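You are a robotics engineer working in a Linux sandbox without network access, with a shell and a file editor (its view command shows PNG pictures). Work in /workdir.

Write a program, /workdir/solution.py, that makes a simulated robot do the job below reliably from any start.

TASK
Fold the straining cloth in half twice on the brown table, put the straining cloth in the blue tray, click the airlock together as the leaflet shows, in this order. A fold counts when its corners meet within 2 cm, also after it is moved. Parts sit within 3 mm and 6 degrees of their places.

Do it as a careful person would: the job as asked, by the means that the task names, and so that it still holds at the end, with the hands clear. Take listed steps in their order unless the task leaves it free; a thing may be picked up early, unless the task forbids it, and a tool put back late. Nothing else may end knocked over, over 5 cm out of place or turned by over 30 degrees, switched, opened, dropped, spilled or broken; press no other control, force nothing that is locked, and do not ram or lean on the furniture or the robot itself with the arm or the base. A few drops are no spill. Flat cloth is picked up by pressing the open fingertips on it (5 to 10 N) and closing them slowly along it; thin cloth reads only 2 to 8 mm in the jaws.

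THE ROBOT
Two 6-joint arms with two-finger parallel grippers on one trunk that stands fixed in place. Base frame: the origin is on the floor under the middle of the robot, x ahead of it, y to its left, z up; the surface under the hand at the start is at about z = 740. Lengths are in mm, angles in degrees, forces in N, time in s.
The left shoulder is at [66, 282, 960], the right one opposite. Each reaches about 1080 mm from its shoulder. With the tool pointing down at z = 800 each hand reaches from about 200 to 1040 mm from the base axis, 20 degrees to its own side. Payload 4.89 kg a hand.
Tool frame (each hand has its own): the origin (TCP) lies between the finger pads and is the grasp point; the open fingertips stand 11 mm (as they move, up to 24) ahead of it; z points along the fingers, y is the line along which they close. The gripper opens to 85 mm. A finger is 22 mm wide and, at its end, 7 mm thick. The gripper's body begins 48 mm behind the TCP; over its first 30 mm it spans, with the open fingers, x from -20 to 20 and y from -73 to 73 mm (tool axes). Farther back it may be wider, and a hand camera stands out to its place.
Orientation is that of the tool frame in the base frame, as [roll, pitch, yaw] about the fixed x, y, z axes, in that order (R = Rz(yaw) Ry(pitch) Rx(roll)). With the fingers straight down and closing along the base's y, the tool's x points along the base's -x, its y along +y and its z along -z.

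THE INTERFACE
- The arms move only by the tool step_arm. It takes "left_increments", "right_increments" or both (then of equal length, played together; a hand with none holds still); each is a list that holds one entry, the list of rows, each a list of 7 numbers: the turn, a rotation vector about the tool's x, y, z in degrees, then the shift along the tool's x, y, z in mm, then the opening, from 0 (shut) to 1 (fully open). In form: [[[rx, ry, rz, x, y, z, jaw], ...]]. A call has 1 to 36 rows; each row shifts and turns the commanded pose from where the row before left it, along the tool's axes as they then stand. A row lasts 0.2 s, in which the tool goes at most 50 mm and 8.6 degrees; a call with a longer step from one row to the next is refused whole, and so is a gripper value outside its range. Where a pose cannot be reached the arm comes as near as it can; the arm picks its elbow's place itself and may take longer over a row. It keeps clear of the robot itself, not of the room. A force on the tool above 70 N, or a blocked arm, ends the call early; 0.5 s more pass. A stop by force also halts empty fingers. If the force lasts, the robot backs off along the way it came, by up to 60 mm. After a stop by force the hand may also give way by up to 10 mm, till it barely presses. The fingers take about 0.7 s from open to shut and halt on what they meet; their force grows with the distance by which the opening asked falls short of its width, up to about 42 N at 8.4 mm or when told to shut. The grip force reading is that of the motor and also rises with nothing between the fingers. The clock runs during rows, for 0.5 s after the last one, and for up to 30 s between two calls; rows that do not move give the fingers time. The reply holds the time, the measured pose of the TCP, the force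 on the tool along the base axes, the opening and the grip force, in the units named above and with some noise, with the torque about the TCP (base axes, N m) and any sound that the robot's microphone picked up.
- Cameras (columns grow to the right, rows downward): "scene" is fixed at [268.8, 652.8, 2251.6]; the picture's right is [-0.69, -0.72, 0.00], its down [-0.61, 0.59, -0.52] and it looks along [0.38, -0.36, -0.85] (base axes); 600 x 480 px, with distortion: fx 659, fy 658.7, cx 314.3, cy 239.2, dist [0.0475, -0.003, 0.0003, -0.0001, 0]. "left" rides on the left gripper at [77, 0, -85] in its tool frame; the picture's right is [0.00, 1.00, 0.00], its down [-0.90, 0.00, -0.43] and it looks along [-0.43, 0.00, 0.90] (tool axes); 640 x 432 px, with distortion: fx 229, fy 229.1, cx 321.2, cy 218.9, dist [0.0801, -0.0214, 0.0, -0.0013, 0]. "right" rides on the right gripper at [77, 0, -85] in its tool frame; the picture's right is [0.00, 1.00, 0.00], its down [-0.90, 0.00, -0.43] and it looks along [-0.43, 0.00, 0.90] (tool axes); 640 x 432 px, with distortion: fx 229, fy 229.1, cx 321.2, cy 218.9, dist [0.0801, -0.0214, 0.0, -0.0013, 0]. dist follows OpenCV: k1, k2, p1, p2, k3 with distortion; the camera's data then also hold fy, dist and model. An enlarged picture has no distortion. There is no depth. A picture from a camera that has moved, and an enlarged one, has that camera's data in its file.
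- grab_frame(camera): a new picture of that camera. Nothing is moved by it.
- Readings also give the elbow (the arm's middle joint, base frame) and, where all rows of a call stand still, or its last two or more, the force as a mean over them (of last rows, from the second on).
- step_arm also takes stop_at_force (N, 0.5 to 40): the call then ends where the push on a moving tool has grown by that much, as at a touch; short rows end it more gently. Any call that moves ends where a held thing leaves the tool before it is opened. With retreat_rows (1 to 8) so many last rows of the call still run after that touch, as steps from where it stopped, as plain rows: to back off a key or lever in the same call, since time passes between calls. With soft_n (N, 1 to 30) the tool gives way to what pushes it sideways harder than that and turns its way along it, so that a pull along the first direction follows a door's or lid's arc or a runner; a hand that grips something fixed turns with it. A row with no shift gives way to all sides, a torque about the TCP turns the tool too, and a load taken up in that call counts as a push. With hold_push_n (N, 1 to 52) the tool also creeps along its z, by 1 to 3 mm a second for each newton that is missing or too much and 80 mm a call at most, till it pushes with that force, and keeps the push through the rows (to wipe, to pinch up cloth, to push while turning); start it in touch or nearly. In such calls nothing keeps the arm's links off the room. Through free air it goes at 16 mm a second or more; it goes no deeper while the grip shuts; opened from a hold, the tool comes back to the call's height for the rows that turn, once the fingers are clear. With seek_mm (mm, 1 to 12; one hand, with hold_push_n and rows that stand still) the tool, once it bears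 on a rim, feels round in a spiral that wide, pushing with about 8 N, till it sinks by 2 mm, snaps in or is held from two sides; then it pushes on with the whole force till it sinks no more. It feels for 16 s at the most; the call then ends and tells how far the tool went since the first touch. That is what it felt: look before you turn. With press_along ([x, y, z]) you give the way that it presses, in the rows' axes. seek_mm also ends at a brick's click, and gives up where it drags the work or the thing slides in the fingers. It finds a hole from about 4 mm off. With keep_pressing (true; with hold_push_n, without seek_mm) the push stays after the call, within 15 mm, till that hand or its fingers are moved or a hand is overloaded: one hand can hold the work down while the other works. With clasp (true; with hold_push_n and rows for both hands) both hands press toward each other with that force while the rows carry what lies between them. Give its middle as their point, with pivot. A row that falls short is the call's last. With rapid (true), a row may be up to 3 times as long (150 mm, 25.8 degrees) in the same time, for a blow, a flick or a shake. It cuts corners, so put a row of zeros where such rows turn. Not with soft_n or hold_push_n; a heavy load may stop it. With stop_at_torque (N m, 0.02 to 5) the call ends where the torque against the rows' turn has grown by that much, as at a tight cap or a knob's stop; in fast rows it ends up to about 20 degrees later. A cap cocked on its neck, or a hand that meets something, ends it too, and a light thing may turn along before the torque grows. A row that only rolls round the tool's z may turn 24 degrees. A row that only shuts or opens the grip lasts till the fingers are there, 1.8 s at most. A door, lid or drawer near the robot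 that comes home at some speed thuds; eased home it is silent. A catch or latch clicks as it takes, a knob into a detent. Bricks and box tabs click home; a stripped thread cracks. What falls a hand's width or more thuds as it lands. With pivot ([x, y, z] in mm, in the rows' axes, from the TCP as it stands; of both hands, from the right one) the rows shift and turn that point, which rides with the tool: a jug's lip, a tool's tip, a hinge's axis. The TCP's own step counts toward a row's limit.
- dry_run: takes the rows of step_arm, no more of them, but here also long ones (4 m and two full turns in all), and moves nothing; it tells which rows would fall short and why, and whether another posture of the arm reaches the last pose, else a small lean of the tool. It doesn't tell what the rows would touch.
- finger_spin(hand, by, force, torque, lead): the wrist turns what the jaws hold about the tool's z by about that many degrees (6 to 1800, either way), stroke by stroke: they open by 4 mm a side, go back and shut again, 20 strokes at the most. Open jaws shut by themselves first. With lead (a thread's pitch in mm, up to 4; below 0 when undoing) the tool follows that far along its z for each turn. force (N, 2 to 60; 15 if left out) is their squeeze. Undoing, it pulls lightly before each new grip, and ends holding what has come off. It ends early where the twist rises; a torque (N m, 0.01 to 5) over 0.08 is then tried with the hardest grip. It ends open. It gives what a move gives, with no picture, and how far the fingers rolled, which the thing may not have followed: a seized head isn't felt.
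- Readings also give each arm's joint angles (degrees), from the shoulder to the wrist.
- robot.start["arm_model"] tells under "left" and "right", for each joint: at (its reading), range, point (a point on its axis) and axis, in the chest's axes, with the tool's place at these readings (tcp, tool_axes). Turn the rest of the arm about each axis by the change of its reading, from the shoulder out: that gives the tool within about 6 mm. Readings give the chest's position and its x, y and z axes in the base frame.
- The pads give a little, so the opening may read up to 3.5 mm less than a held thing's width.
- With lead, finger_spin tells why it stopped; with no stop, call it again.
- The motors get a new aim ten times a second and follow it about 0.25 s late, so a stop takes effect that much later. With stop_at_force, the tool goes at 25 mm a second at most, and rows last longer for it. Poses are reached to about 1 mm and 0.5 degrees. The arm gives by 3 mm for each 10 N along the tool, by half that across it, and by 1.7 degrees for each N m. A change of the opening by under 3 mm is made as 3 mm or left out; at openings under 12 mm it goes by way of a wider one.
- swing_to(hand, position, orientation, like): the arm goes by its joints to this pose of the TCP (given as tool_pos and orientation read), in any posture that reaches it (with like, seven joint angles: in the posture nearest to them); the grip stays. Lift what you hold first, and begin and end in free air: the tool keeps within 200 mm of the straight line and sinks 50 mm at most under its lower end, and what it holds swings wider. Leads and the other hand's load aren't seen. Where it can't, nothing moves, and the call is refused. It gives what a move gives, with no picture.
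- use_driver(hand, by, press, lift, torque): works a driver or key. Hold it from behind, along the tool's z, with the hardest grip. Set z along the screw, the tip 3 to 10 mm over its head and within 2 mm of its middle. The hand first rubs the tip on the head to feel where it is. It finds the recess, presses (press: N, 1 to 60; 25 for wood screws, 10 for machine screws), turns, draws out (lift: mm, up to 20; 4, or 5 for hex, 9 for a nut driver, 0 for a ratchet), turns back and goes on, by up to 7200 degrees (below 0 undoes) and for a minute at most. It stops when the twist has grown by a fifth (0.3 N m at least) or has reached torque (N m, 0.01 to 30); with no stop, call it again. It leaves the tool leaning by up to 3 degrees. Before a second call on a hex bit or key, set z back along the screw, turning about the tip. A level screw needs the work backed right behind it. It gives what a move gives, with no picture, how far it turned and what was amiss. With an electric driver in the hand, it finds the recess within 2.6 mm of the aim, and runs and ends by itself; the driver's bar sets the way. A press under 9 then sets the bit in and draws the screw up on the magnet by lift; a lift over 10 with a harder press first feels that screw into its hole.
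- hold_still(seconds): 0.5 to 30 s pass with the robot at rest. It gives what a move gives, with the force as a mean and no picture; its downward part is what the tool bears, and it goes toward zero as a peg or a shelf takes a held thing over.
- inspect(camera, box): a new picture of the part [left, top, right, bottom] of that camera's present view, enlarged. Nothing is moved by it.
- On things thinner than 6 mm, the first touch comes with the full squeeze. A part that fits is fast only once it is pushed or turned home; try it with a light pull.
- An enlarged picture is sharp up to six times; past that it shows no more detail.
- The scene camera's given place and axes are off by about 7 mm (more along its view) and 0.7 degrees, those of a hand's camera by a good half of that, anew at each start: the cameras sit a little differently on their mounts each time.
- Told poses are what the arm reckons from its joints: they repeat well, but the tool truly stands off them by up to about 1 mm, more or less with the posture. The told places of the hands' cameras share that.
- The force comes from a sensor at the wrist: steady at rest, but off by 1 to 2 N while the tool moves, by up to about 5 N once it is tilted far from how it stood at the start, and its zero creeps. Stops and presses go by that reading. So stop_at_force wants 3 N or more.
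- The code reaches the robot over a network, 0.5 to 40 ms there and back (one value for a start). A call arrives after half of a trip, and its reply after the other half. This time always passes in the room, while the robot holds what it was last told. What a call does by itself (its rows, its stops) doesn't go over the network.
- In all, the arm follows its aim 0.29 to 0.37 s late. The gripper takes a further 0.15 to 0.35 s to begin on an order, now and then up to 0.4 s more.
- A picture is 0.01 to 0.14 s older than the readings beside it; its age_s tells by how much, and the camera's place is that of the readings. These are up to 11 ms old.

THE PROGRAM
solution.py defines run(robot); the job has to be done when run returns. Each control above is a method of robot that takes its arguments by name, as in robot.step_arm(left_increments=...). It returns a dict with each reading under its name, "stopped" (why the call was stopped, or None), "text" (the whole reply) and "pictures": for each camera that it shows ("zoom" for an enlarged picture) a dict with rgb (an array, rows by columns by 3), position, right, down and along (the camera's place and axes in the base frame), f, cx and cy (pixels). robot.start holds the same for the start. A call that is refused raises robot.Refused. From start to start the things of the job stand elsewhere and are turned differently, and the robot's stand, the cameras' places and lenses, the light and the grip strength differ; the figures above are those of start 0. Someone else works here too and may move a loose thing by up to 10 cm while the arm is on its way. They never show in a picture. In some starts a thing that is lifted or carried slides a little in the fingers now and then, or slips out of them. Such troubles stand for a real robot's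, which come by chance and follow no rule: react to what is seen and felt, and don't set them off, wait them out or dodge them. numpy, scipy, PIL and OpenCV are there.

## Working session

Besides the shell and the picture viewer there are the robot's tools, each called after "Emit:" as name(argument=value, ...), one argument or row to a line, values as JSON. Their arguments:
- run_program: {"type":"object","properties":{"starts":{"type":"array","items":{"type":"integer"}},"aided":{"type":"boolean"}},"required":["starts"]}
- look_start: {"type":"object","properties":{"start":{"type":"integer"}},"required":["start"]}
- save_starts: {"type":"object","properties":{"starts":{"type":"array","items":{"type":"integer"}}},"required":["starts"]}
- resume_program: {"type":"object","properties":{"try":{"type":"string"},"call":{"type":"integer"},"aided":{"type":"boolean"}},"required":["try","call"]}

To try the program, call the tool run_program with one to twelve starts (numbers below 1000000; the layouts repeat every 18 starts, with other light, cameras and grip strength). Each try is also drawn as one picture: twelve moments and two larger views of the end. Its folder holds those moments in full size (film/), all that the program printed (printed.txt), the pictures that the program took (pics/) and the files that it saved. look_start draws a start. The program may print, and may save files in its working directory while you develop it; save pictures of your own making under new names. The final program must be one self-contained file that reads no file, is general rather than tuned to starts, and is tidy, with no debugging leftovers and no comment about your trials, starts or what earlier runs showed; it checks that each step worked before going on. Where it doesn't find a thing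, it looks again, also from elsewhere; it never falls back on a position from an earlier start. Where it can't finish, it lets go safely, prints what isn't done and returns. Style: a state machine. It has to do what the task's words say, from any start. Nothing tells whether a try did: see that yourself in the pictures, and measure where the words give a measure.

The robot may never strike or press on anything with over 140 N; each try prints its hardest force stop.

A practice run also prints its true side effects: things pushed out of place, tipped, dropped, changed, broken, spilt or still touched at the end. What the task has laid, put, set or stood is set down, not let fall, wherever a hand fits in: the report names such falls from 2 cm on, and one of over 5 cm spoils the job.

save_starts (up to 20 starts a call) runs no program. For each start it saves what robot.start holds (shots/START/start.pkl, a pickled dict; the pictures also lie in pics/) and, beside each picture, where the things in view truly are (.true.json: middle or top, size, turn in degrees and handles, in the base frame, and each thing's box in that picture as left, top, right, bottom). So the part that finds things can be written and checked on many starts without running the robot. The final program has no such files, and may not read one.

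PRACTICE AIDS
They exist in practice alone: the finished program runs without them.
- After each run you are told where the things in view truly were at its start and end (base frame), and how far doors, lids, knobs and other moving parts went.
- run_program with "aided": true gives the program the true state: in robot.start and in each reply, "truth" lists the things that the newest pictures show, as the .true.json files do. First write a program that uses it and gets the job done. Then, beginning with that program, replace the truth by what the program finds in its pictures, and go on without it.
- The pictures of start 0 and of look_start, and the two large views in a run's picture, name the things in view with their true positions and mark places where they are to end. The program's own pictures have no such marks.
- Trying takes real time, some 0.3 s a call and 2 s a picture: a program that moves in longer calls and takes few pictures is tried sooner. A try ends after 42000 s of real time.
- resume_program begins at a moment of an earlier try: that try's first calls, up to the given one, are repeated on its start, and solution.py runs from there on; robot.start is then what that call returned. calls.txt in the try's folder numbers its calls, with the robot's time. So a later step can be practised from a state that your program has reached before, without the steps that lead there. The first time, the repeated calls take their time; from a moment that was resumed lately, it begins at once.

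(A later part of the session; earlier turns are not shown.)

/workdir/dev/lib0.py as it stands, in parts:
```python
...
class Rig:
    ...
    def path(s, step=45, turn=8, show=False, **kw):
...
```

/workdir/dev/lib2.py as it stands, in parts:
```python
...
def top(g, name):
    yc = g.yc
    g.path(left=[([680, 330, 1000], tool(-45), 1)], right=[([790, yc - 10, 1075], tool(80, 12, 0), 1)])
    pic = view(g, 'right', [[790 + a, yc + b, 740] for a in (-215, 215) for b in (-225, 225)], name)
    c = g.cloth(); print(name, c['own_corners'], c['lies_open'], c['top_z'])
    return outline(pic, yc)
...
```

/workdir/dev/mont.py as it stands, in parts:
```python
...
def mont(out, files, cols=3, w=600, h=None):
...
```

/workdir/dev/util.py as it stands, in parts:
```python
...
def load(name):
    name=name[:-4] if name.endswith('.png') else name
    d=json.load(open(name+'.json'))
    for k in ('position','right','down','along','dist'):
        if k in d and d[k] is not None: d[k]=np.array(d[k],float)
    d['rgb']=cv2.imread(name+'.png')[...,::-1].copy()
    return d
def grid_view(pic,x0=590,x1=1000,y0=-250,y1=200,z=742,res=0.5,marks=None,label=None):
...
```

```bash
cd /workdir; ls; ls dev runs; cat dev/lib0.py
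```

```text
dev
pics
runs
shots
solution.py
start0
dev:
e1.py
e2.py
e3.py
e4.py
leaf.png
lib0.py
lib1.py
lib2.py
m.png
mock.py
mont.py
sc0.png
sc1.png
sc2.png
t1.py
util.py

runs:
002_start0
003_start2
004_start2
004_start20
005_start114
005_start128
005_start146
005_start168
005_start186
005_start2
005_start200
005_start24
005_start42
005_start56
005_start74
005_start96
import numpy as np, cv2, time, pickle, json
from scipy.spatial.transform import Rotation as Rot, Slerp

def rpy(o): return Rot.from_euler('xyz', o, degrees=True).as_matrix()
DOWN = rpy([180, 0, 180])
def rz(a): return Rot.from_euler('z', a, degrees=True).as_matrix()
def ry(a): return Rot.from_euler('y', a, degrees=True).as_matrix()
def rx(a): return Rot.from_euler('x', a, degrees=True).as_matrix()

class Rig:
    def __init__(s, robot):
        s.r = robot; s.last = robot.start; s.n = 0
        s.jaw = {h: min(1, robot.start[h + '_width'] / 85) for h in ('left', 'right')}
        for h in s.jaw:
            if robot.start[h + '_width'] < 10: s.jaw[h] = 0.0
    def pos(s, h): return np.array(s.last[h + '_tool_pos'], float)
    def rot(s, h): return rpy(s.last[h + '_orientation'])
    def take(s, rep):
        s.last = {**s.last, **rep}; return rep
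    def rows(s, h, ways, counts):
        p, R, j = s.pos(h), s.rot(h), s.jaw[h]; out = []
        for (p1, R1, j1), n in zip(ways, counts):
            p1 = p if p1 is None else np.array(p1, float); R1 = R if R1 is None else R1
            j = j if j1 is None else j1
            rv = Rot.from_matrix(R.T @ R1).as_rotvec() / n; dp = (p1 - p) / n
            for k in range(n):
                out.append([*np.degrees(rv), *(R.T @ dp), j]); R = R @ Rot.from_rotvec(rv).as_matrix()
            p = p1
        s.jaw[h] = j
        return [[float(v) for v in r] for r in out]
    def path(s, step=45, turn=8, show=False, **kw):
        plans = {h: kw.pop(h) for h in ('left', 'right') if h in kw}
        counts = None
        for h, ways in plans.items():
            p, R = s.pos(h), s.rot(h); c = []
            for p1, R1, j in ways:
                p1 = p if p1 is None else np.array(p1, float); R1 = R if R1 is None else R1
                c.append(max(1, int(np.ceil(np.linalg.norm(p1 - p) / step)), int(np.ceil(np.degrees(Rot.from_matrix(R.T @ R1).magnitude()) / turn))))
                p, R = p1, R1
            counts = c if counts is None else np.maximum(counts, c)
        rows = {h: s.rows(h, w, counts) for h, w in plans.items()}
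        N = int(sum(counts)); t0 = time.time()
        for a in range(0, N, 36):
            rep = s.take(s.r.step_arm(**{h + '_increments': [r[a:a + 36]] for h, r in rows.items()}, **kw))
            if rep['stopped']: break
        for h in plans: s.report(h, rep)
        if show: print(rep['text'])
        return rep
    def report(s, h, rep):
        print(f"t={s.last['time_s']} {h} p={s.last[h+'_tool_pos']} o={s.last[h+'_orientation']} F={s.last[h+'_contact_force']} w={s.last[h+'_width']} g={s.last[h+'_gripper_force']} stop={rep['stopped']}")
    def go(s, h, p=None, R=None, jaw=None, **kw): return s.path(**{h: [(p, R, jaw)]}, **kw)
    def still(s, h, n, jaw=None, **kw):
        if jaw is not None: s.jaw[h] = jaw
        rep = s.take(s.r.step_arm(**{h + '_increments': [[[0, 0, 0, 0, 0, 0, s.jaw[h]]] * n]}, **kw)); s.report(h, rep); return rep
    def save(s, name, pic, rep=None):
        cv2.imwrite(name + '.png', np.asarray(pic['rgb'])[..., ::-1])
        d = {k: (np.asarray(v).tolist() if k != 'model' else v) for k, v in pic.items() if k != 'rgb'}
        if rep is not None and 'truth' in rep: d['truth'] = rep['truth']
        d['state'] = {k: v for k, v in s.last.items() if k.startswith(('left_', 'right_'))}
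        json.dump(d, open(name + '.json', 'w'))
    def grab(s, cam, name=None):
        rep = s.r.grab_frame(camera=cam); pic = rep['pictures'][cam]
        if 'truth' in rep: s.last['truth'] = rep['truth']
        if name: s.save(name, pic, rep)
        return pic
    def zoom(s, cam, box, name=None):
        rep = s.r.inspect(camera=cam, box=[int(round(b)) for b in box]); pic = rep['pictures']['zoom']
        if name: s.save(name, pic, rep)
        return pic
    def cloth(s):
        for t in s.last.get('truth', []):
            if t['name'] == 'straining cloth': return t

def project(pic, P):
    d = np.atleast_2d(np.asarray(P, float)) - pic['position']
    z = d @ pic['along']; x = d @ pic['right'] / z; y = d @ pic['down'] / z
    if pic.get('dist') is not None:
        k1, k2, p1, p2, k3 = pic['dist']; r2 = x * x + y * y; g = 1 + k1 * r2 + k2 * r2 ** 2 + k3 * r2 ** 3
        x, y = x * g + 2 * p1 * x * y + p2 * (r2 + 2 * x * x), y * g + p1 * (r2 + 2 * y * y) + 2 * p2 * x * y
    return np.stack([pic['f'] * x + pic['cx'], pic.get('fy', pic['f']) * y + pic['cy']], -1)

def box_at(pic, P, half):
    u = project(pic, P)[0]; z = (np.asarray(P) - pic['position']) @ pic['along']; r = half * pic['f'] / z
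    H, W = pic['rgb'].shape[:2]
    return [max(0, u[0] - r), max(0, u[1] - r), min(W, u[0] + r), min(H, u[1] + r)]

BASE = {'left': np.array([60, 420, 960.]), 'right': np.array([60, -420, 960.])}
def stretch(h, p, R):
    w = np.asarray(p, float) - 242 * R[:, 2] - BASE[h]; side = 1 if h == 'left' else -1
    a = np.arctan2(w[1], w[0]) + side * np.arcsin(133 / np.hypot(*w[:2]))
    out = np.array([np.cos(a), np.sin(a), 0]); n = np.array([-out[1], out[0], 0])
    a5 = np.cross(R[:, 2], n); a5 /= np.linalg.norm(a5)
    q = w - 100 * a5
    return float(np.hypot(q @ out, q[2]))

def tool(yaw, lean=0.0, toward=None):
    """fingers down, camera looking toward yaw; leaned so the fingers point toward the heading `toward`"""
    t = yaw if toward is None else toward
    return rz(t) @ ry(-lean) @ rz(-t) @ rz(yaw) @ DOWN

def tipz(w): return 24 - 13 * (w / 85) ** 2.6

def pinch(g, h, xy, R, w=40, push=7, z0=790, step=4):
    zt = R[:, 2]
    P = np.array([xy[0], xy[1], 740.])
    g.go(h, P - zt * (z0 - 740 + 22), R, w / 85)
    g.go(h, P - zt * 30, R, step=20)
    g.go(h, P - zt * 15, R, step=2.5, stop_at_force=4)
    rows = [[0, 0, 0, 0, 0, 0, w / 85]] * 2 + [[0, 0, 0, 0, 0, 0, x / 85] for x in np.arange(w - step, 11, -step)] + [[0, 0, 0, 0, 0, 0, 0]] * 4
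    rep = g.take(g.r.step_arm(**{h + '_increments': [rows]}, hold_push_n=push)); g.jaw[h] = 0.0
    g.report(h, rep)
    return rep

def sc(g, name, P=(780, 0, 850), half=330):
    g.zoom('scene', box_at(g.scene, P, half), name)
    print(name, g.cloth())

def ortho(pic, x0, x1, y0, y1, z=740, res=1.0):
    """picture of the plane z; rows run toward -x, columns toward -y (as the robot would see it)"""
    X, Y = np.meshgrid(np.arange(x1, x0, -res), np.arange(y1, y0, -res), indexing='ij')
    uv = project(pic, np.stack([X.ravel(), Y.ravel(), np.full(X.size, z)], -1)).astype(np.float32).reshape(*X.shape, 2)
    return cv2.remap(np.asarray(pic['rgb']), uv[..., 0], uv[..., 1], cv2.INTER_LINEAR)
```

```bash
cd /workdir; cat dev/lib2.py; cat dev/e4.py; cat dev/util.py; cat dev/mont.py; cat dev/mock.py
```

```text
import os
HANDS = ('left', 'right')
def u(a): return np.array([np.cos(np.radians(a)), np.sin(np.radians(a))])
def head(v): return float(np.degrees(np.arctan2(v[1], v[0])))
def wrap(a): return (a + 180) % 360 - 180
def tcp(tip, R): return np.asarray(tip, float) - 24 * R[:, 2]
def tip(g, h): return g.pos(h) + 24 * g.rot(h)[:, 2]
def unit(v): return v / np.linalg.norm(v)
def posed(h, p, yaw, lean=0, toward=None, axis=False):
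    t = head(np.asarray(p[:2]) - BASE[h][:2]) if toward is None else toward
    if axis: t = yaw if abs(wrap(yaw - t)) < 90 else yaw + 180
    for l in range(lean, 56, 2):
        R = tool(yaw, l, t)
        if stretch(h, tcp(p, R), R) < 806: break
    return R
def quiet(g, h, rep): pass
Rig.report = quiet
def show(g, tag):
    print(f"{tag} t={g.last['time_s']} rt={time.time()-g.t0:.0f} " + ' '.join(f"{h[0]}: {np.round(tip(g,h),1).tolist()} F={g.last[h+'_contact_force']} w={g.last[h+'_width']} g={g.last[h+'_gripper_force']}" for h in HANDS), (g.last['stopped'] or '')[:70])
def tips(g, step=45, **kw):
    """hand=[(tip, yaw or R, width)]"""
    ways = {}
    for h in HANDS:
        if h in kw:
            ways[h] = []
            for p, y, w in kw.pop(h):
                R = y if isinstance(y, np.ndarray) else posed(h, p, y)
                ways[h].append((tcp(p, R), R, None if w is None else w / 85))
    rep = g.path(step=step, **ways, **kw)
    if 'out of reach' in rep['text']: print([l for l in rep['text'].split('\n') if 'out of reach' in l])
    return rep
def view(g, h, pts, name):
    if not hasattr(g, 'cam'):
        g.cam = {}
        for k in HANDS:
            p = g.r.start['pictures'][k]; R, t = rpy(g.r.start[k + '_orientation']), np.array(g.r.start[k + '_tool_pos'])
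            g.cam[k] = (p, {a: R.T @ (p[a] - (t if a == 'position' else 0)) for a in ('position', 'right', 'down', 'along')})
    R, t = g.rot(h), g.pos(h)
    p = {**g.cam[h][0], **{k: R @ v + (t if k == 'position' else 0) for k, v in g.cam[h][1].items()}}
    uv = project(p, pts)
    rep = g.r.inspect(camera=h, box=[int(v) for v in [*np.maximum(uv.min(0), 0), *np.minimum(uv.max(0), [640, 432])]])
    if 'truth' in rep: g.last['truth'] = rep['truth']
    g.save(name, rep['pictures']['zoom'], rep)
    return rep['pictures']['zoom']
def outline(pic, yc):
    x0, x1, y0, y1 = 604, 1000, yc - 230, yc + 230
    o = cv2.GaussianBlur(ortho(pic, x0, x1, y0, y1, 743, 1.0).astype(np.float32), (0, 0), 1) + 4
    rg = np.log(o[..., 0] / o[..., 1]); ok = o.sum(2) > 20
    wood = np.percentile(rg[ok], 80)
    m = (ok & (rg < wood - 0.115) & (rg > wood - 0.40)).astype(np.uint8)
    m = cv2.morphologyEx(m, cv2.MORPH_CLOSE, np.ones((5, 5), np.uint8)); m = cv2.morphologyEx(m, cv2.MORPH_OPEN, cv2.getStructuringElement(cv2.MORPH_ELLIPSE, (5, 5)))
    c = max(cv2.findContours(m, cv2.RETR_EXTERNAL, cv2.CHAIN_APPROX_NONE)[0], key=cv2.contourArea)[:, 0].astype(float)
    return np.stack([x1 - c[:, 1], y1 - c[:, 0]], -1)
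def top(g, name):
    yc = g.yc
    g.path(left=[([680, 330, 1000], tool(-45), 1)], right=[([790, yc - 10, 1075], tool(80, 12, 0), 1)])
    pic = view(g, 'right', [[790 + a, yc + b, 740] for a in (-215, 215) for b in (-225, 225)], name)
    c = g.cloth(); print(name, c['own_corners'], c['lies_open'], c['top_z'])
    return outline(pic, yc)
def vertex(c, d):
    """the outline's farthest point along heading d, and the heading of its bisector"""
    i = int(np.argmax(c @ u(d))); n = len(c)
    a = next(c[(i + k) % n] for k in range(n) if np.linalg.norm(c[(i + k) % n] - c[i]) > 30)
    b = next(c[(i - k) % n] for k in range(n) if np.linalg.norm(c[(i - k) % n] - c[i]) > 30)
    return c[i], head(unit(a - c[i]) + unit(b - c[i]))
def pinch2(g, spec, tag, push=7, clear=75, step=5, axis=True):
    """spec: hand -> (xy, yaw, w)"""
    Rs = {h: posed(h, [*xy, 740 + clear], yaw, axis=axis) for h, (xy, yaw, w) in spec.items()}
    tips(g, **{h: [([*xy, 900], yaw, w), ([*xy, 740 + clear], Rs[h], w), ([*xy, 760], Rs[h], w), ([*xy, 744], Rs[h], w)] for h, (xy, yaw, w) in spec.items()})
    n = int(max((w - 12) // step for _, _, w in spec.values()))
    rows = {h + '_increments': [[[0, 0, 0, 0, 0, 0, float(x) / 85] for x in [w] * 1 + list(np.linspace(w, 12, n + 1)[1:]) + [0] * g.zeros]] for h, (_, _, w) in spec.items()}
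    rep = g.take(g.r.step_arm(**rows, hold_push_n=push))
    for h in spec: g.jaw[h] = 0.0
    show(g, tag + ' pinched')
    tips(g, step=15, **{h: [(tip(g, h) + [0, 0, 30], Rs[h], None)] for h in spec})
    show(g, tag + ' raised')
    for h in spec: g.zoom(h, [220, 130, 420, 300], tag + h[0])
    return all(g.last[h + '_width'] > 0.7 for h in spec)
def release(g, hands, w, press=False, wipe=None):
    if press:
        rows = [[0, 0, 0, 0, 0, 0, float(x) / 85] for x in [0, 12, *np.linspace(12, w, 4)[1:], w]]
        g.take(g.r.step_arm(**{h + '_increments': [rows] for h in hands}, hold_push_n=3))
    else:
        g.take(g.r.step_arm(**{h + '_increments': [[[0, 0, 0, 0, 0, 0, w / 85]]] for h in hands}))
    for h in hands: g.jaw[h] = w / 85
    d = np.zeros(3) if wipe is None else np.array([*wipe, 0])
    g.path(**{h: [(g.pos(h) + d, None, None), (g.pos(h) + d + [0, 0, 25], None, None), (g.pos(h) + d + [0, 0, 90], None, None)] for h in hands}, step=45 if wipe is None else 15)
def spread(g, tag, grips, d, w, way, L, press, long_drag):
    spec = {h: (p + d * u(b), b if abs(b) < 150 else wrap(b + 180), w) for h, (p, b) in grips.items()}
    if not pinch2(g, spec, tag):
        release(g, HANDS, w); return False
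    tl, tr = tip(g, 'left'), tip(g, 'right'); r = np.linalg.norm(tl - tr) / 2; turn = 90 - head(tl - tr); yc = g.yc
    Y = {h: float(np.clip(spec[h][1] + turn, -150, 150)) for h in HANDS}; S = {'left': 1, 'right': -1}
    def via(pts, r, **kw): return tips(g, **{h: [([x, yc + S[h] * r, 740 + z], Y[h], None) for x, z in pts] for h in HANDS}, **kw)
    xh = 700 if way > 0 else 900
    via([((tl[0] + tr[0]) / 4 + xh / 2, 200), (xh, L + 45)], r - 3)
    if g.last['stopped']: show(g, tag + ' lifted')
    tips(g, step=4, stop_at_force=3, **{h: [([xh, yc + S[h] * min(r + 70, 175), 740 + L + 45], g.rot(h), None)] for h in HANDS})
    show(g, tag + ' taut')
    r = np.linalg.norm(tip(g, 'left') - tip(g, 'right')) / 2 - 6; print('span', round(2 * r + 12))
    if min(g.last[h + '_width'] for h in HANDS) < 0.7: r = 120
    if way > 0:
        if long_drag: via([(580, L + 20), (580, 190), (760, 90), (915, 20), (920, 5)], r, step=35)
        else: via([(595, L + 25), (905, 20), (920, 5)], r, step=35)
    else: via([(985, L + 25), (650, 25), (635, 5)], r, step=35)
    show(g, tag + ' laid')
    release(g, HANDS, w, press)
    return True
def fold(g, tag, jobs, w, inset, lean, wipe):
    """jobs: hand -> (point on the edge, where it goes, yaw)"""
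    n = unit(np.mean([b - a for a, b, _ in jobs.values()], 0))
    if not pinch2(g, {h: (a + inset * n, yaw, w) for h, (a, b, yaw) in jobs.items()}, tag, axis=False):
        release(g, list(jobs), w); return False
    ways = {}
    for h, (a, b, yaw) in jobs.items():
        p0, p1 = a + inset * n, b - (inset + w / 2 - 4) * n; ways[h] = []
        for t in np.linspace(0.2, 1, 7):
            f = (1 - np.cos(np.pi * t)) / 2; p = [*(p0 + f * (p1 - p0)), 748 + 95 * np.sin(np.pi * t)]
            R = posed(h, p, yaw) if t < 0.4 else tool(yaw, lean * min(1, (t - 0.35) / 0.5), head(-n))
            ways[h].append((p, R, None))
    tips(g, **ways); show(g, tag + ' over')
    for h in jobs: g.zoom(h, [170, 90, 470, 330], tag + 'o' + h[0])
    release(g, list(jobs), 14 if wipe else 24, wipe=45 * n if wipe else None)
    return True
def ordered(g):
    c = np.array(g.cloth()['own_corners'])[:, :2]
    k = max(range(4), key=lambda i: c[i][0] + c[(i + 1) % 4][0])
    idx = [k, (k + 1) % 4, (k + 2) % 4, (k + 3) % 4]
    if c[idx[0]][1] < c[idx[1]][1]: idx = [idx[1], idx[0], idx[3], idx[2]]
    return idx   # far left, far right, near right, near left
def own(g): return np.array(g.cloth()['own_corners'])
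def run(robot):
    g = Rig(robot); g.t0 = time.time()
    st = int(os.getcwd().split('start')[-1].split('_')[0]); v = (st // 18) % 12
    g.yc = 15 if st % 18 == 2 else -10; g.zeros = 4
    c = top(g, 'd0top')
    D, E, B = (np.array([773., 53]), -100), (np.array([735., -146]), 56), (np.array([898., 48]), -155)
    d, w = [(22, 32), (28, 40), (34, 48)][v // 4]
    way = 1 if v % 4 < 2 else -1
    print('variant', v, d, w, way)
    grips = {'left': D if v % 2 == 0 else B, 'right': E}
    first = True
    for it in range(1, 5):
        ok = spread(g, f'd{it}', grips, d, w, way, 340 if first else 305, press=(v // 2 + v) % 2 == 0 and not first, long_drag=first)
        c = top(g, f'd{it}top')
        if ok: way = -way; first = False
        elif first:
            d, w = 28, 44; continue
        k = own(g); sides = [np.linalg.norm(k[i] - k[(i + 1) % 4]) for i in range(4)]; print('sides', np.round(sides))
        if g.cloth()['lies_open'] > 0.93 and min(sides) > 300: break
        if it == 3 and v % 3: return
        grips = {'left': vertex(c, 45 if way > 0 else 135), 'right': vertex(c, -45 if way > 0 else -135)}
        print('grips', grips)
    else: return
    w, inset = [(30, 20), (22, 16), (30, 9), (40, 14)][v % 4]
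    wipe = v // 4 != 1; lean = [0, 30, 30][v // 4]
    print('fold', w, inset, wipe, lean)
    idx = ordered(g)
    for k in range(2):
        c = own(g)[idx, :2]; e = unit(c[1] - c[0]); f = unit(c[2] - c[3])
        ok = fold(g, f'f1{k}', {'left': (c[0] + 16 * e, c[3] + 16 * f, head(e)), 'right': (c[1] - 16 * e, c[2] - 16 * f, head(-e))}, w, inset, lean, wipe)
        o = top(g, f'f1{k}top')
        if ok: break
        w, inset = 36, 24
    else: return
    c = own(g)[idx, :2]; print('gaps', c[0] - c[3], c[1] - c[2])
    fr, fl = vertex(o, -45)[0], vertex(o, 45)[0]; s = [75, 35][v % 2]
    a, b = c[2] + s * unit(fr - c[2]), c[3] + s * unit(fl - c[3])
    g.go('right', [680, -380, 1000], tool(45))
    if fold(g, 'f2', {'left': (a, b, head(fr - c[2]))}, 36, 25, lean, wipe):
        top(g, 'f2top')
        c = own(g)[idx, :2]; print('gaps', c - c[3])
        g.go('right', [680, -380, 1000], tool(90))
        pinch2(g, {'left': (c[3] + 34 * u(-45), -45, 44)}, 'f3')
        tips(g, left=[(tip(g, 'left') + [60, -60, 150], -45, None)]); view(g, 'right', [[700 + a, 70, 740 + b] for a in (-150, 150) for b in (-50, 200)], 'f3side'); show(g, 'stack'); print(own(g)[idx])
import sys; sys.path.insert(0,'/workdir/dev')
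from lib0 import *
from mont import mont
def load(name):
    name=name[:-4] if name.endswith('.png') else name
    d=json.load(open(name+'.json'))
    for k in ('position','right','down','along','dist'):
        if k in d and d[k] is not None: d[k]=np.array(d[k],float)
    d['rgb']=cv2.imread(name+'.png')[...,::-1].copy()
    return d
def grid_view(pic,x0=590,x1=1000,y0=-250,y1=200,z=742,res=0.5,marks=None,label=None):
    im=ortho(pic,x0,x1,y0,y1,z,res)[...,::-1].copy()
    px=lambda p:(int((y1-p[1])/res),int((x1-p[0])/res))
    for x in range(int(np.ceil(x0/50))*50,x1,50):
        cv2.putText(im,str(x),(0,px((x,0))[1]+4),0,0.4,(0,255,255),1)
        for y in range(int(np.ceil(y0/50))*50,y1,50): cv2.circle(im,px((x,y)),1,(0,255,255),-1)
    for y in range(int(np.ceil(y0/50))*50,y1,50): cv2.putText(im,str(y),(px((0,y))[0]-12,im.shape[0]-3),0,0.4,(0,255,255),1)
    if marks is None:
        marks=[c for t in pic.get('truth',[]) if t['name']=='straining cloth' for c in t['own_corners']]
    for k,c in enumerate(marks):
        c=np.array(c,float); q=pic['position']+(c-pic['position'])*(z-pic['position'][2])/(c[2]-pic['position'][2])
        cv2.circle(im,px(q),4,(0,0,255),1); cv2.putText(im,'ABCD'[k%4],(px(q)[0]+5,px(q)[1]-5),0,0.5,(0,0,255),1)
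    if label: cv2.putText(im,label,(40,14),0,0.5,(255,255,0),1)
    return im
import sys, cv2, numpy as np, os
def mont(out, files, cols=3, w=600, h=None):
    ims=[]
    for f in files:
        im=cv2.imread(f) if isinstance(f,str) else f
        H=h or w
        s=min(w/im.shape[1],H/im.shape[0]); im=cv2.resize(im,None,fx=s,fy=s,interpolation=cv2.INTER_AREA if s<1 else cv2.INTER_CUBIC)
        if isinstance(f,str): cv2.putText(im,os.path.basename(f)[:-4],(4,14),0,0.5,(0,255,255),1)
        ims.append(im)
    rows=[]
    for i in range(0,len(ims),cols):
        r=ims[i:i+cols]; H=max(x.shape[0] for x in r); c=np.zeros((H,w*min(cols,len(ims)),3),np.uint8)
        for k,x in enumerate(r): c[:x.shape[0],k*w:k*w+min(w,x.shape[1])]=x[:,:w]
        rows.append(c)
    cv2.imwrite(out,np.vstack(rows))
if __name__=='__main__':
    mont('/workdir/dev/m.png',sys.argv[3:],int(sys.argv[1]),int(sys.argv[2]))
"""kinematic stand-in for the robot: only to catch coding errors and reach problems"""
import sys; sys.path.insert(0,'/workdir/dev')
import numpy as np, cv2, pickle, json, os
from lib0 import rpy, Rot, stretch, project
class Refused(Exception): pass
class Mock:
    Refused = Refused
    def __init__(s, start=2, corners=None):
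        s.start = pickle.load(open(f'/workdir/shots/{start}/start.pkl','rb'))
        s.things = {}
        for c in ('scene','left','right'):
            for t in json.load(open(f'/workdir/shots/{start}/pics/000_{c}.true.json'))['things']: s.things[t['name']] = t
        c = s.things['straining cloth']; c['own_corners'] = corners or [[615,160,741],[935,160,741],[935,-160,741],[615,-160,741]]; c['lies_open'] = 1.0
        s.start['truth'] = list(s.things.values())
        s.p = {h: np.array(s.start[h+'_tool_pos']) for h in ('left','right')}; s.R = {h: rpy(s.start[h+'_orientation']) for h in s.p}; s.w = {h: 85. for h in s.p}; s.t = 0
        s.mount = {}
        for h in s.p:
            pic = s.start['pictures'][h]
            s.mount[h] = {k: s.R[h].T @ (pic[k] - (s.p[h] if k == 'position' else 0)) for k in ('position','right','down','along')}
    def reply(s, pics={}, stopped=None):
        d = dict(stopped=stopped, text='', time_s=round(s.t,1), pictures=pics, truth=list(s.things.values()))
        for h in s.p:
            d.update({h+'_tool_pos': np.round(s.p[h],1).tolist(), h+'_orientation': np.round(Rot.from_matrix(s.R[h]).as_euler('xyz',degrees=True),1).tolist(), h+'_contact_force':[0,0,0], h+'_torque':[0,0,0], h+'_width': max(2.0,round(s.w[h],1)), h+'_gripper_force':0, h+'_joint angles': s.start[h+'_joint angles'], h+'_elbow': s.start[h+'_elbow']})
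        return d
    def step_arm(s, left_increments=None, right_increments=None, **kw):
        n = set()
        for h, inc in (('left',left_increments),('right',right_increments)):
            if inc is None: continue
            rows = inc[0]; n.add(len(rows)); assert 1 <= len(rows) <= 36, len(rows)
            json.dumps(rows)
            for k, r in enumerate(rows):
                if kw.get('stop_at_force') and k >= 4 and len(rows) > 5: break
                assert np.linalg.norm(r[:3]) <= 8.6 or (abs(r[0])+abs(r[1]) < 1e-6 and abs(r[2]) <= 24), r
                assert np.linalg.norm(r[3:6]) <= 50 and 0 <= r[6] <= 1, r
                s.p[h] = s.p[h] + s.R[h] @ r[3:6]; s.R[h] = s.R[h] @ Rot.from_rotvec(r[:3],degrees=True).as_matrix(); s.w[h] = r[6]*85
                if stretch(h, s.p[h], s.R[h]) > 816: print('  !! reach', h, np.round(s.p[h]), round(stretch(h, s.p[h], s.R[h])))
        assert len(n) == 1
        s.t += 0.2*n.pop()+0.5
        return s.reply()
    def hold_still(s, seconds): s.t += seconds; return s.reply()
    def cam(s, h):
        pic = dict(s.start['pictures'][h])
        if h != 'scene': pic.update({k: s.R[h] @ v + (s.p[h] if k == 'position' else 0) for k, v in s.mount[h].items()})
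        return pic
    def draw(s, pic, shape):
        im = np.full((*shape,3), (95,69,48), np.uint8)
        cv2.fillPoly(im, [np.clip(project({**pic,'dist':None}, s.things['straining cloth']['own_corners']),-5000,5000).astype(np.int32)], (200,189,166))
        pic['rgb'] = im; return pic
    def grab_frame(s, camera): pic = s.cam(camera); return s.reply({camera: s.draw(pic, pic['rgb'].shape[:2])})
    def inspect(s, camera, box):
        pic = s.cam(camera); H, W = pic['rgb'].shape[:2]
        assert 0 <= box[0] < box[2] <= W and 0 <= box[1] < box[3] <= H, box
        k = min(640/(box[2]-box[0]), 640/(box[3]-box[1]))
        pic = {**{a: pic[a] for a in ('position','right','down','along')}, 'f': pic['f']*k, 'cx': (pic['cx']-box[0])*k, 'cy': (pic['cy']-box[1])*k}
        return s.reply({'zoom': s.draw(pic, (int((box[3]-box[1])*k), int((box[2]-box[0])*k)))})
if __name__ == '__main__':
    for st in map(int, sys.argv[1:]):
        d = f'/tmp/mock/x_start{st}'; os.makedirs(d, exist_ok=True); os.chdir(d)
        ns = {'__name__':'solution'}; exec(compile(open('/workdir/solution.py').read(),'solution.py','exec'), ns); ns['run'](Mock(st % 18))
```

```bash
cd /workdir; cat > dev/v1.py <<'E'
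import sys; sys.path.insert(0,'/workdir/dev')
from util import *
import glob,os
ims=[]
for st in sys.argv[1:]:
    for k in range(1,5):
        f=f'/workdir/runs/005_start{st}/d{k}top.png'
        if os.path.exists(f):
            ims.append(grid_view(load(f),590,1030,-240,220,742,1.0,label=f'{st} d{k}'))
        else: ims.append(np.zeros((440,460,3),np.uint8))
mont('/workdir/dev/m.png',ims,4,460)
E
python3 dev/v1.py 56 114 146 200
```

```text
(no output)
```

View /workdir/dev/m.png

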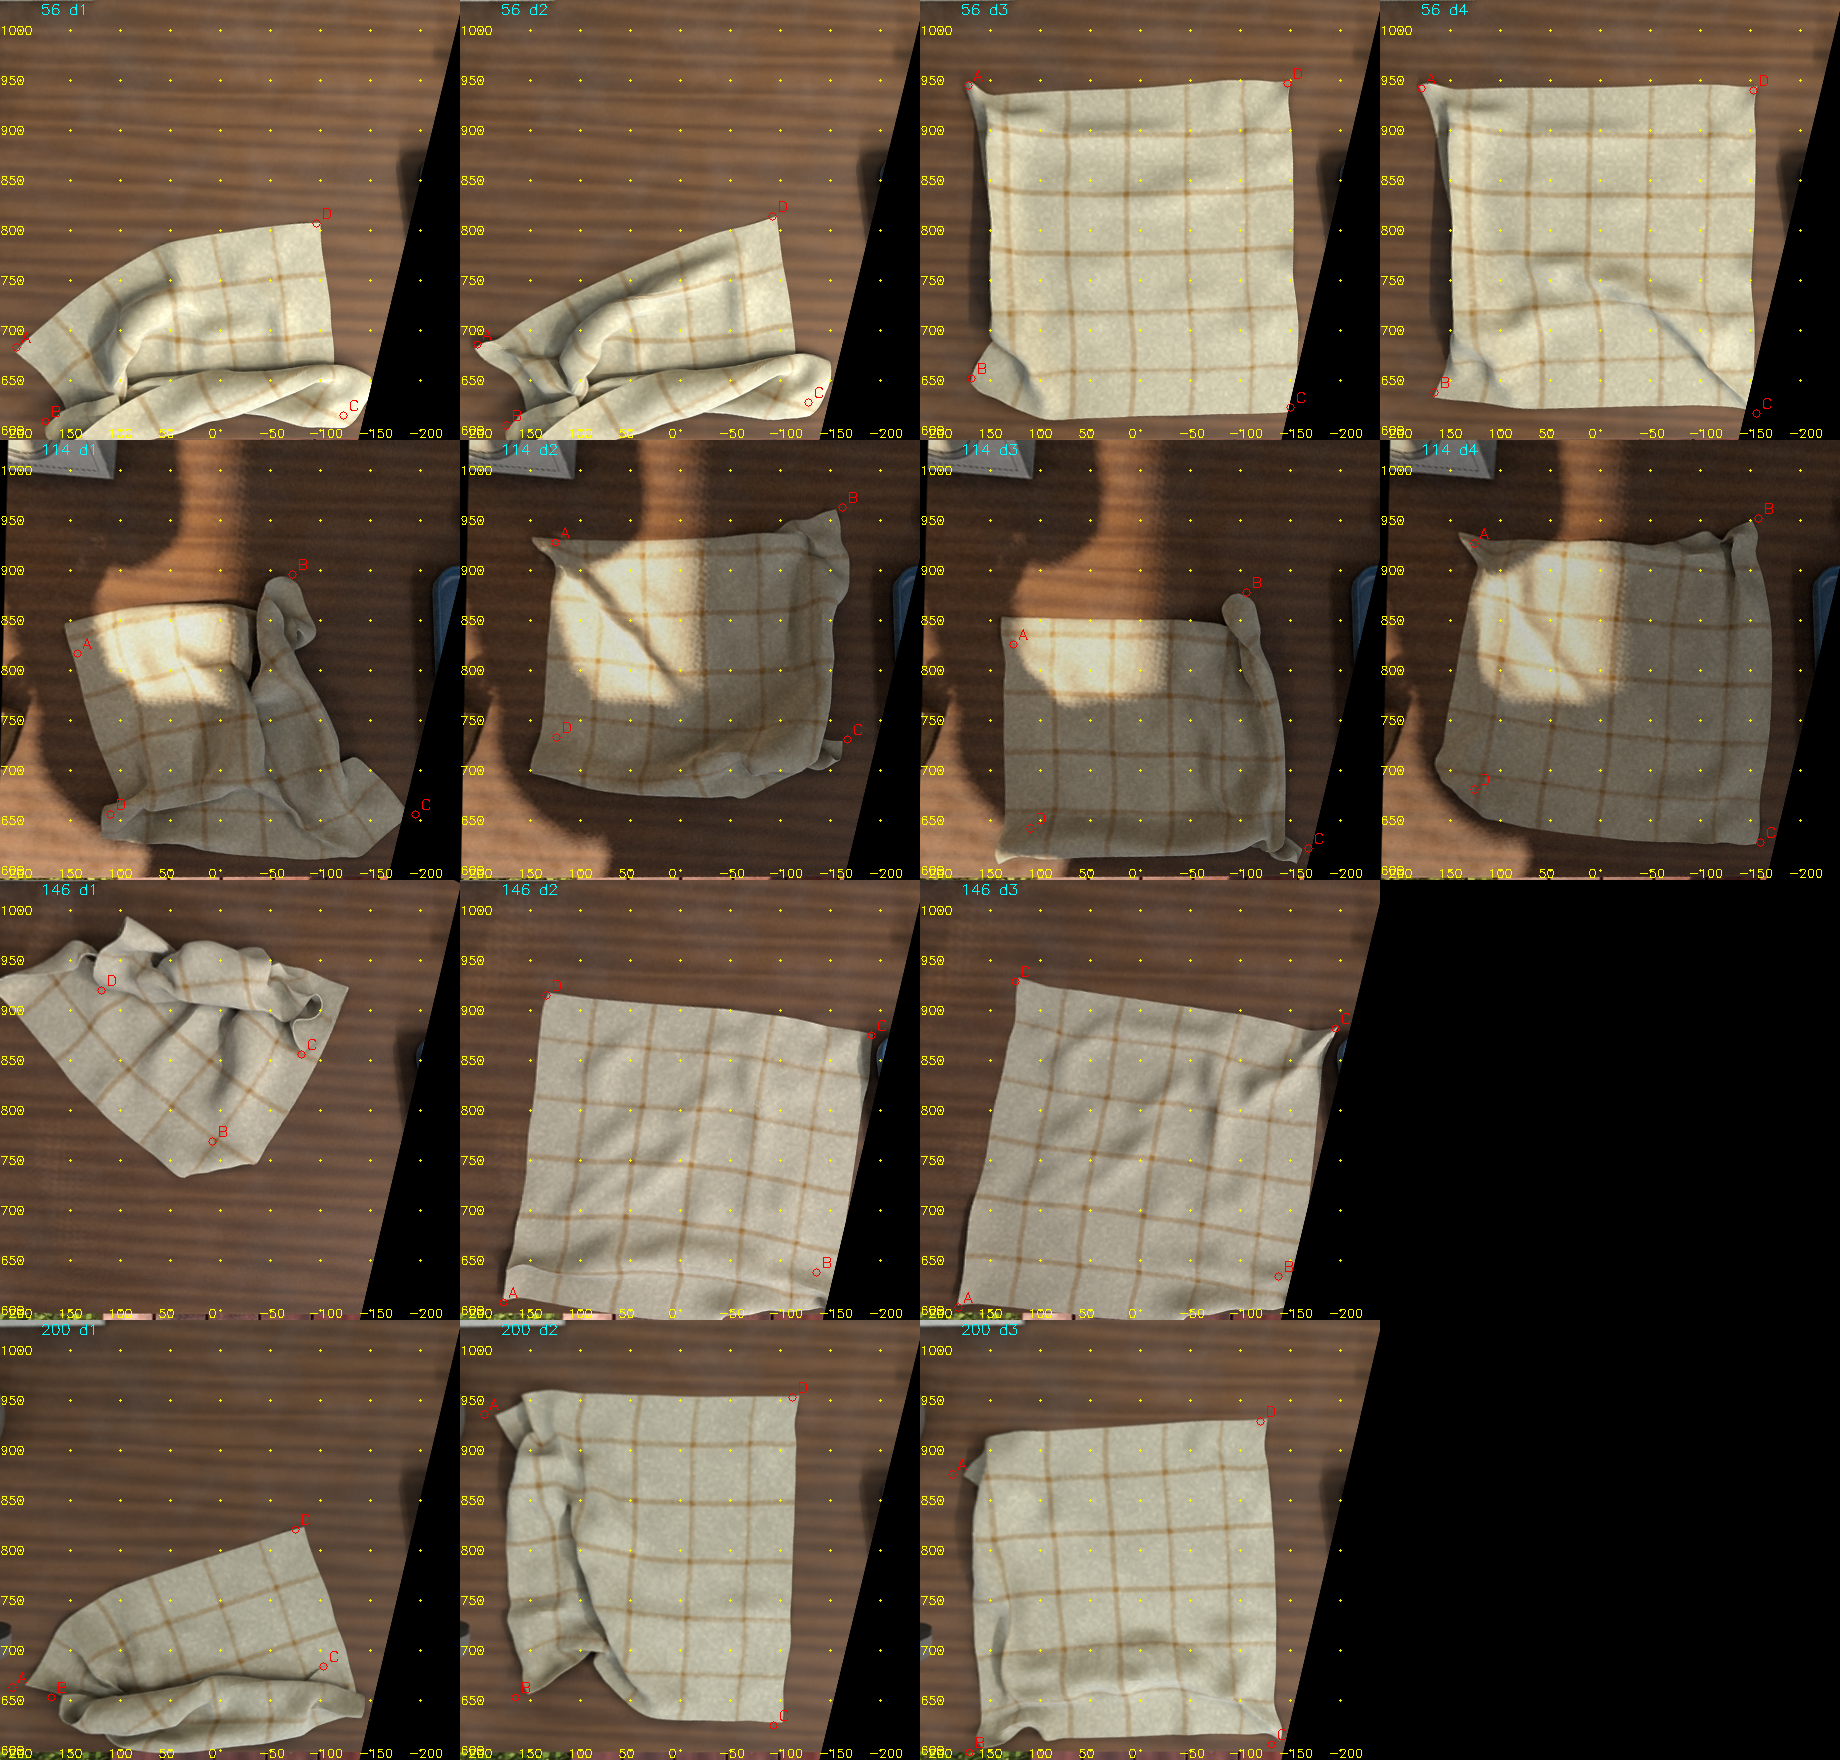

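```bash
cd /workdir; python3 - <<'E'
import sys; sys.path.insert(0,'/workdir/dev')
from util import *
import glob,os
ims=[]
for st in [2,24,42,74,96,128,168,186]:
    for k in range(1,5):
        f=f'/workdir/runs/005_start{st}/d{k}top.png'
        if os.path.exists(f):
            ims.append(grid_view(load(f),590,1030,-240,220,742,1.5,label=f'{st} d{k}'))
mont('/workdir/dev/m.png',ims,6,307)
E
```

```text
(no output)
```

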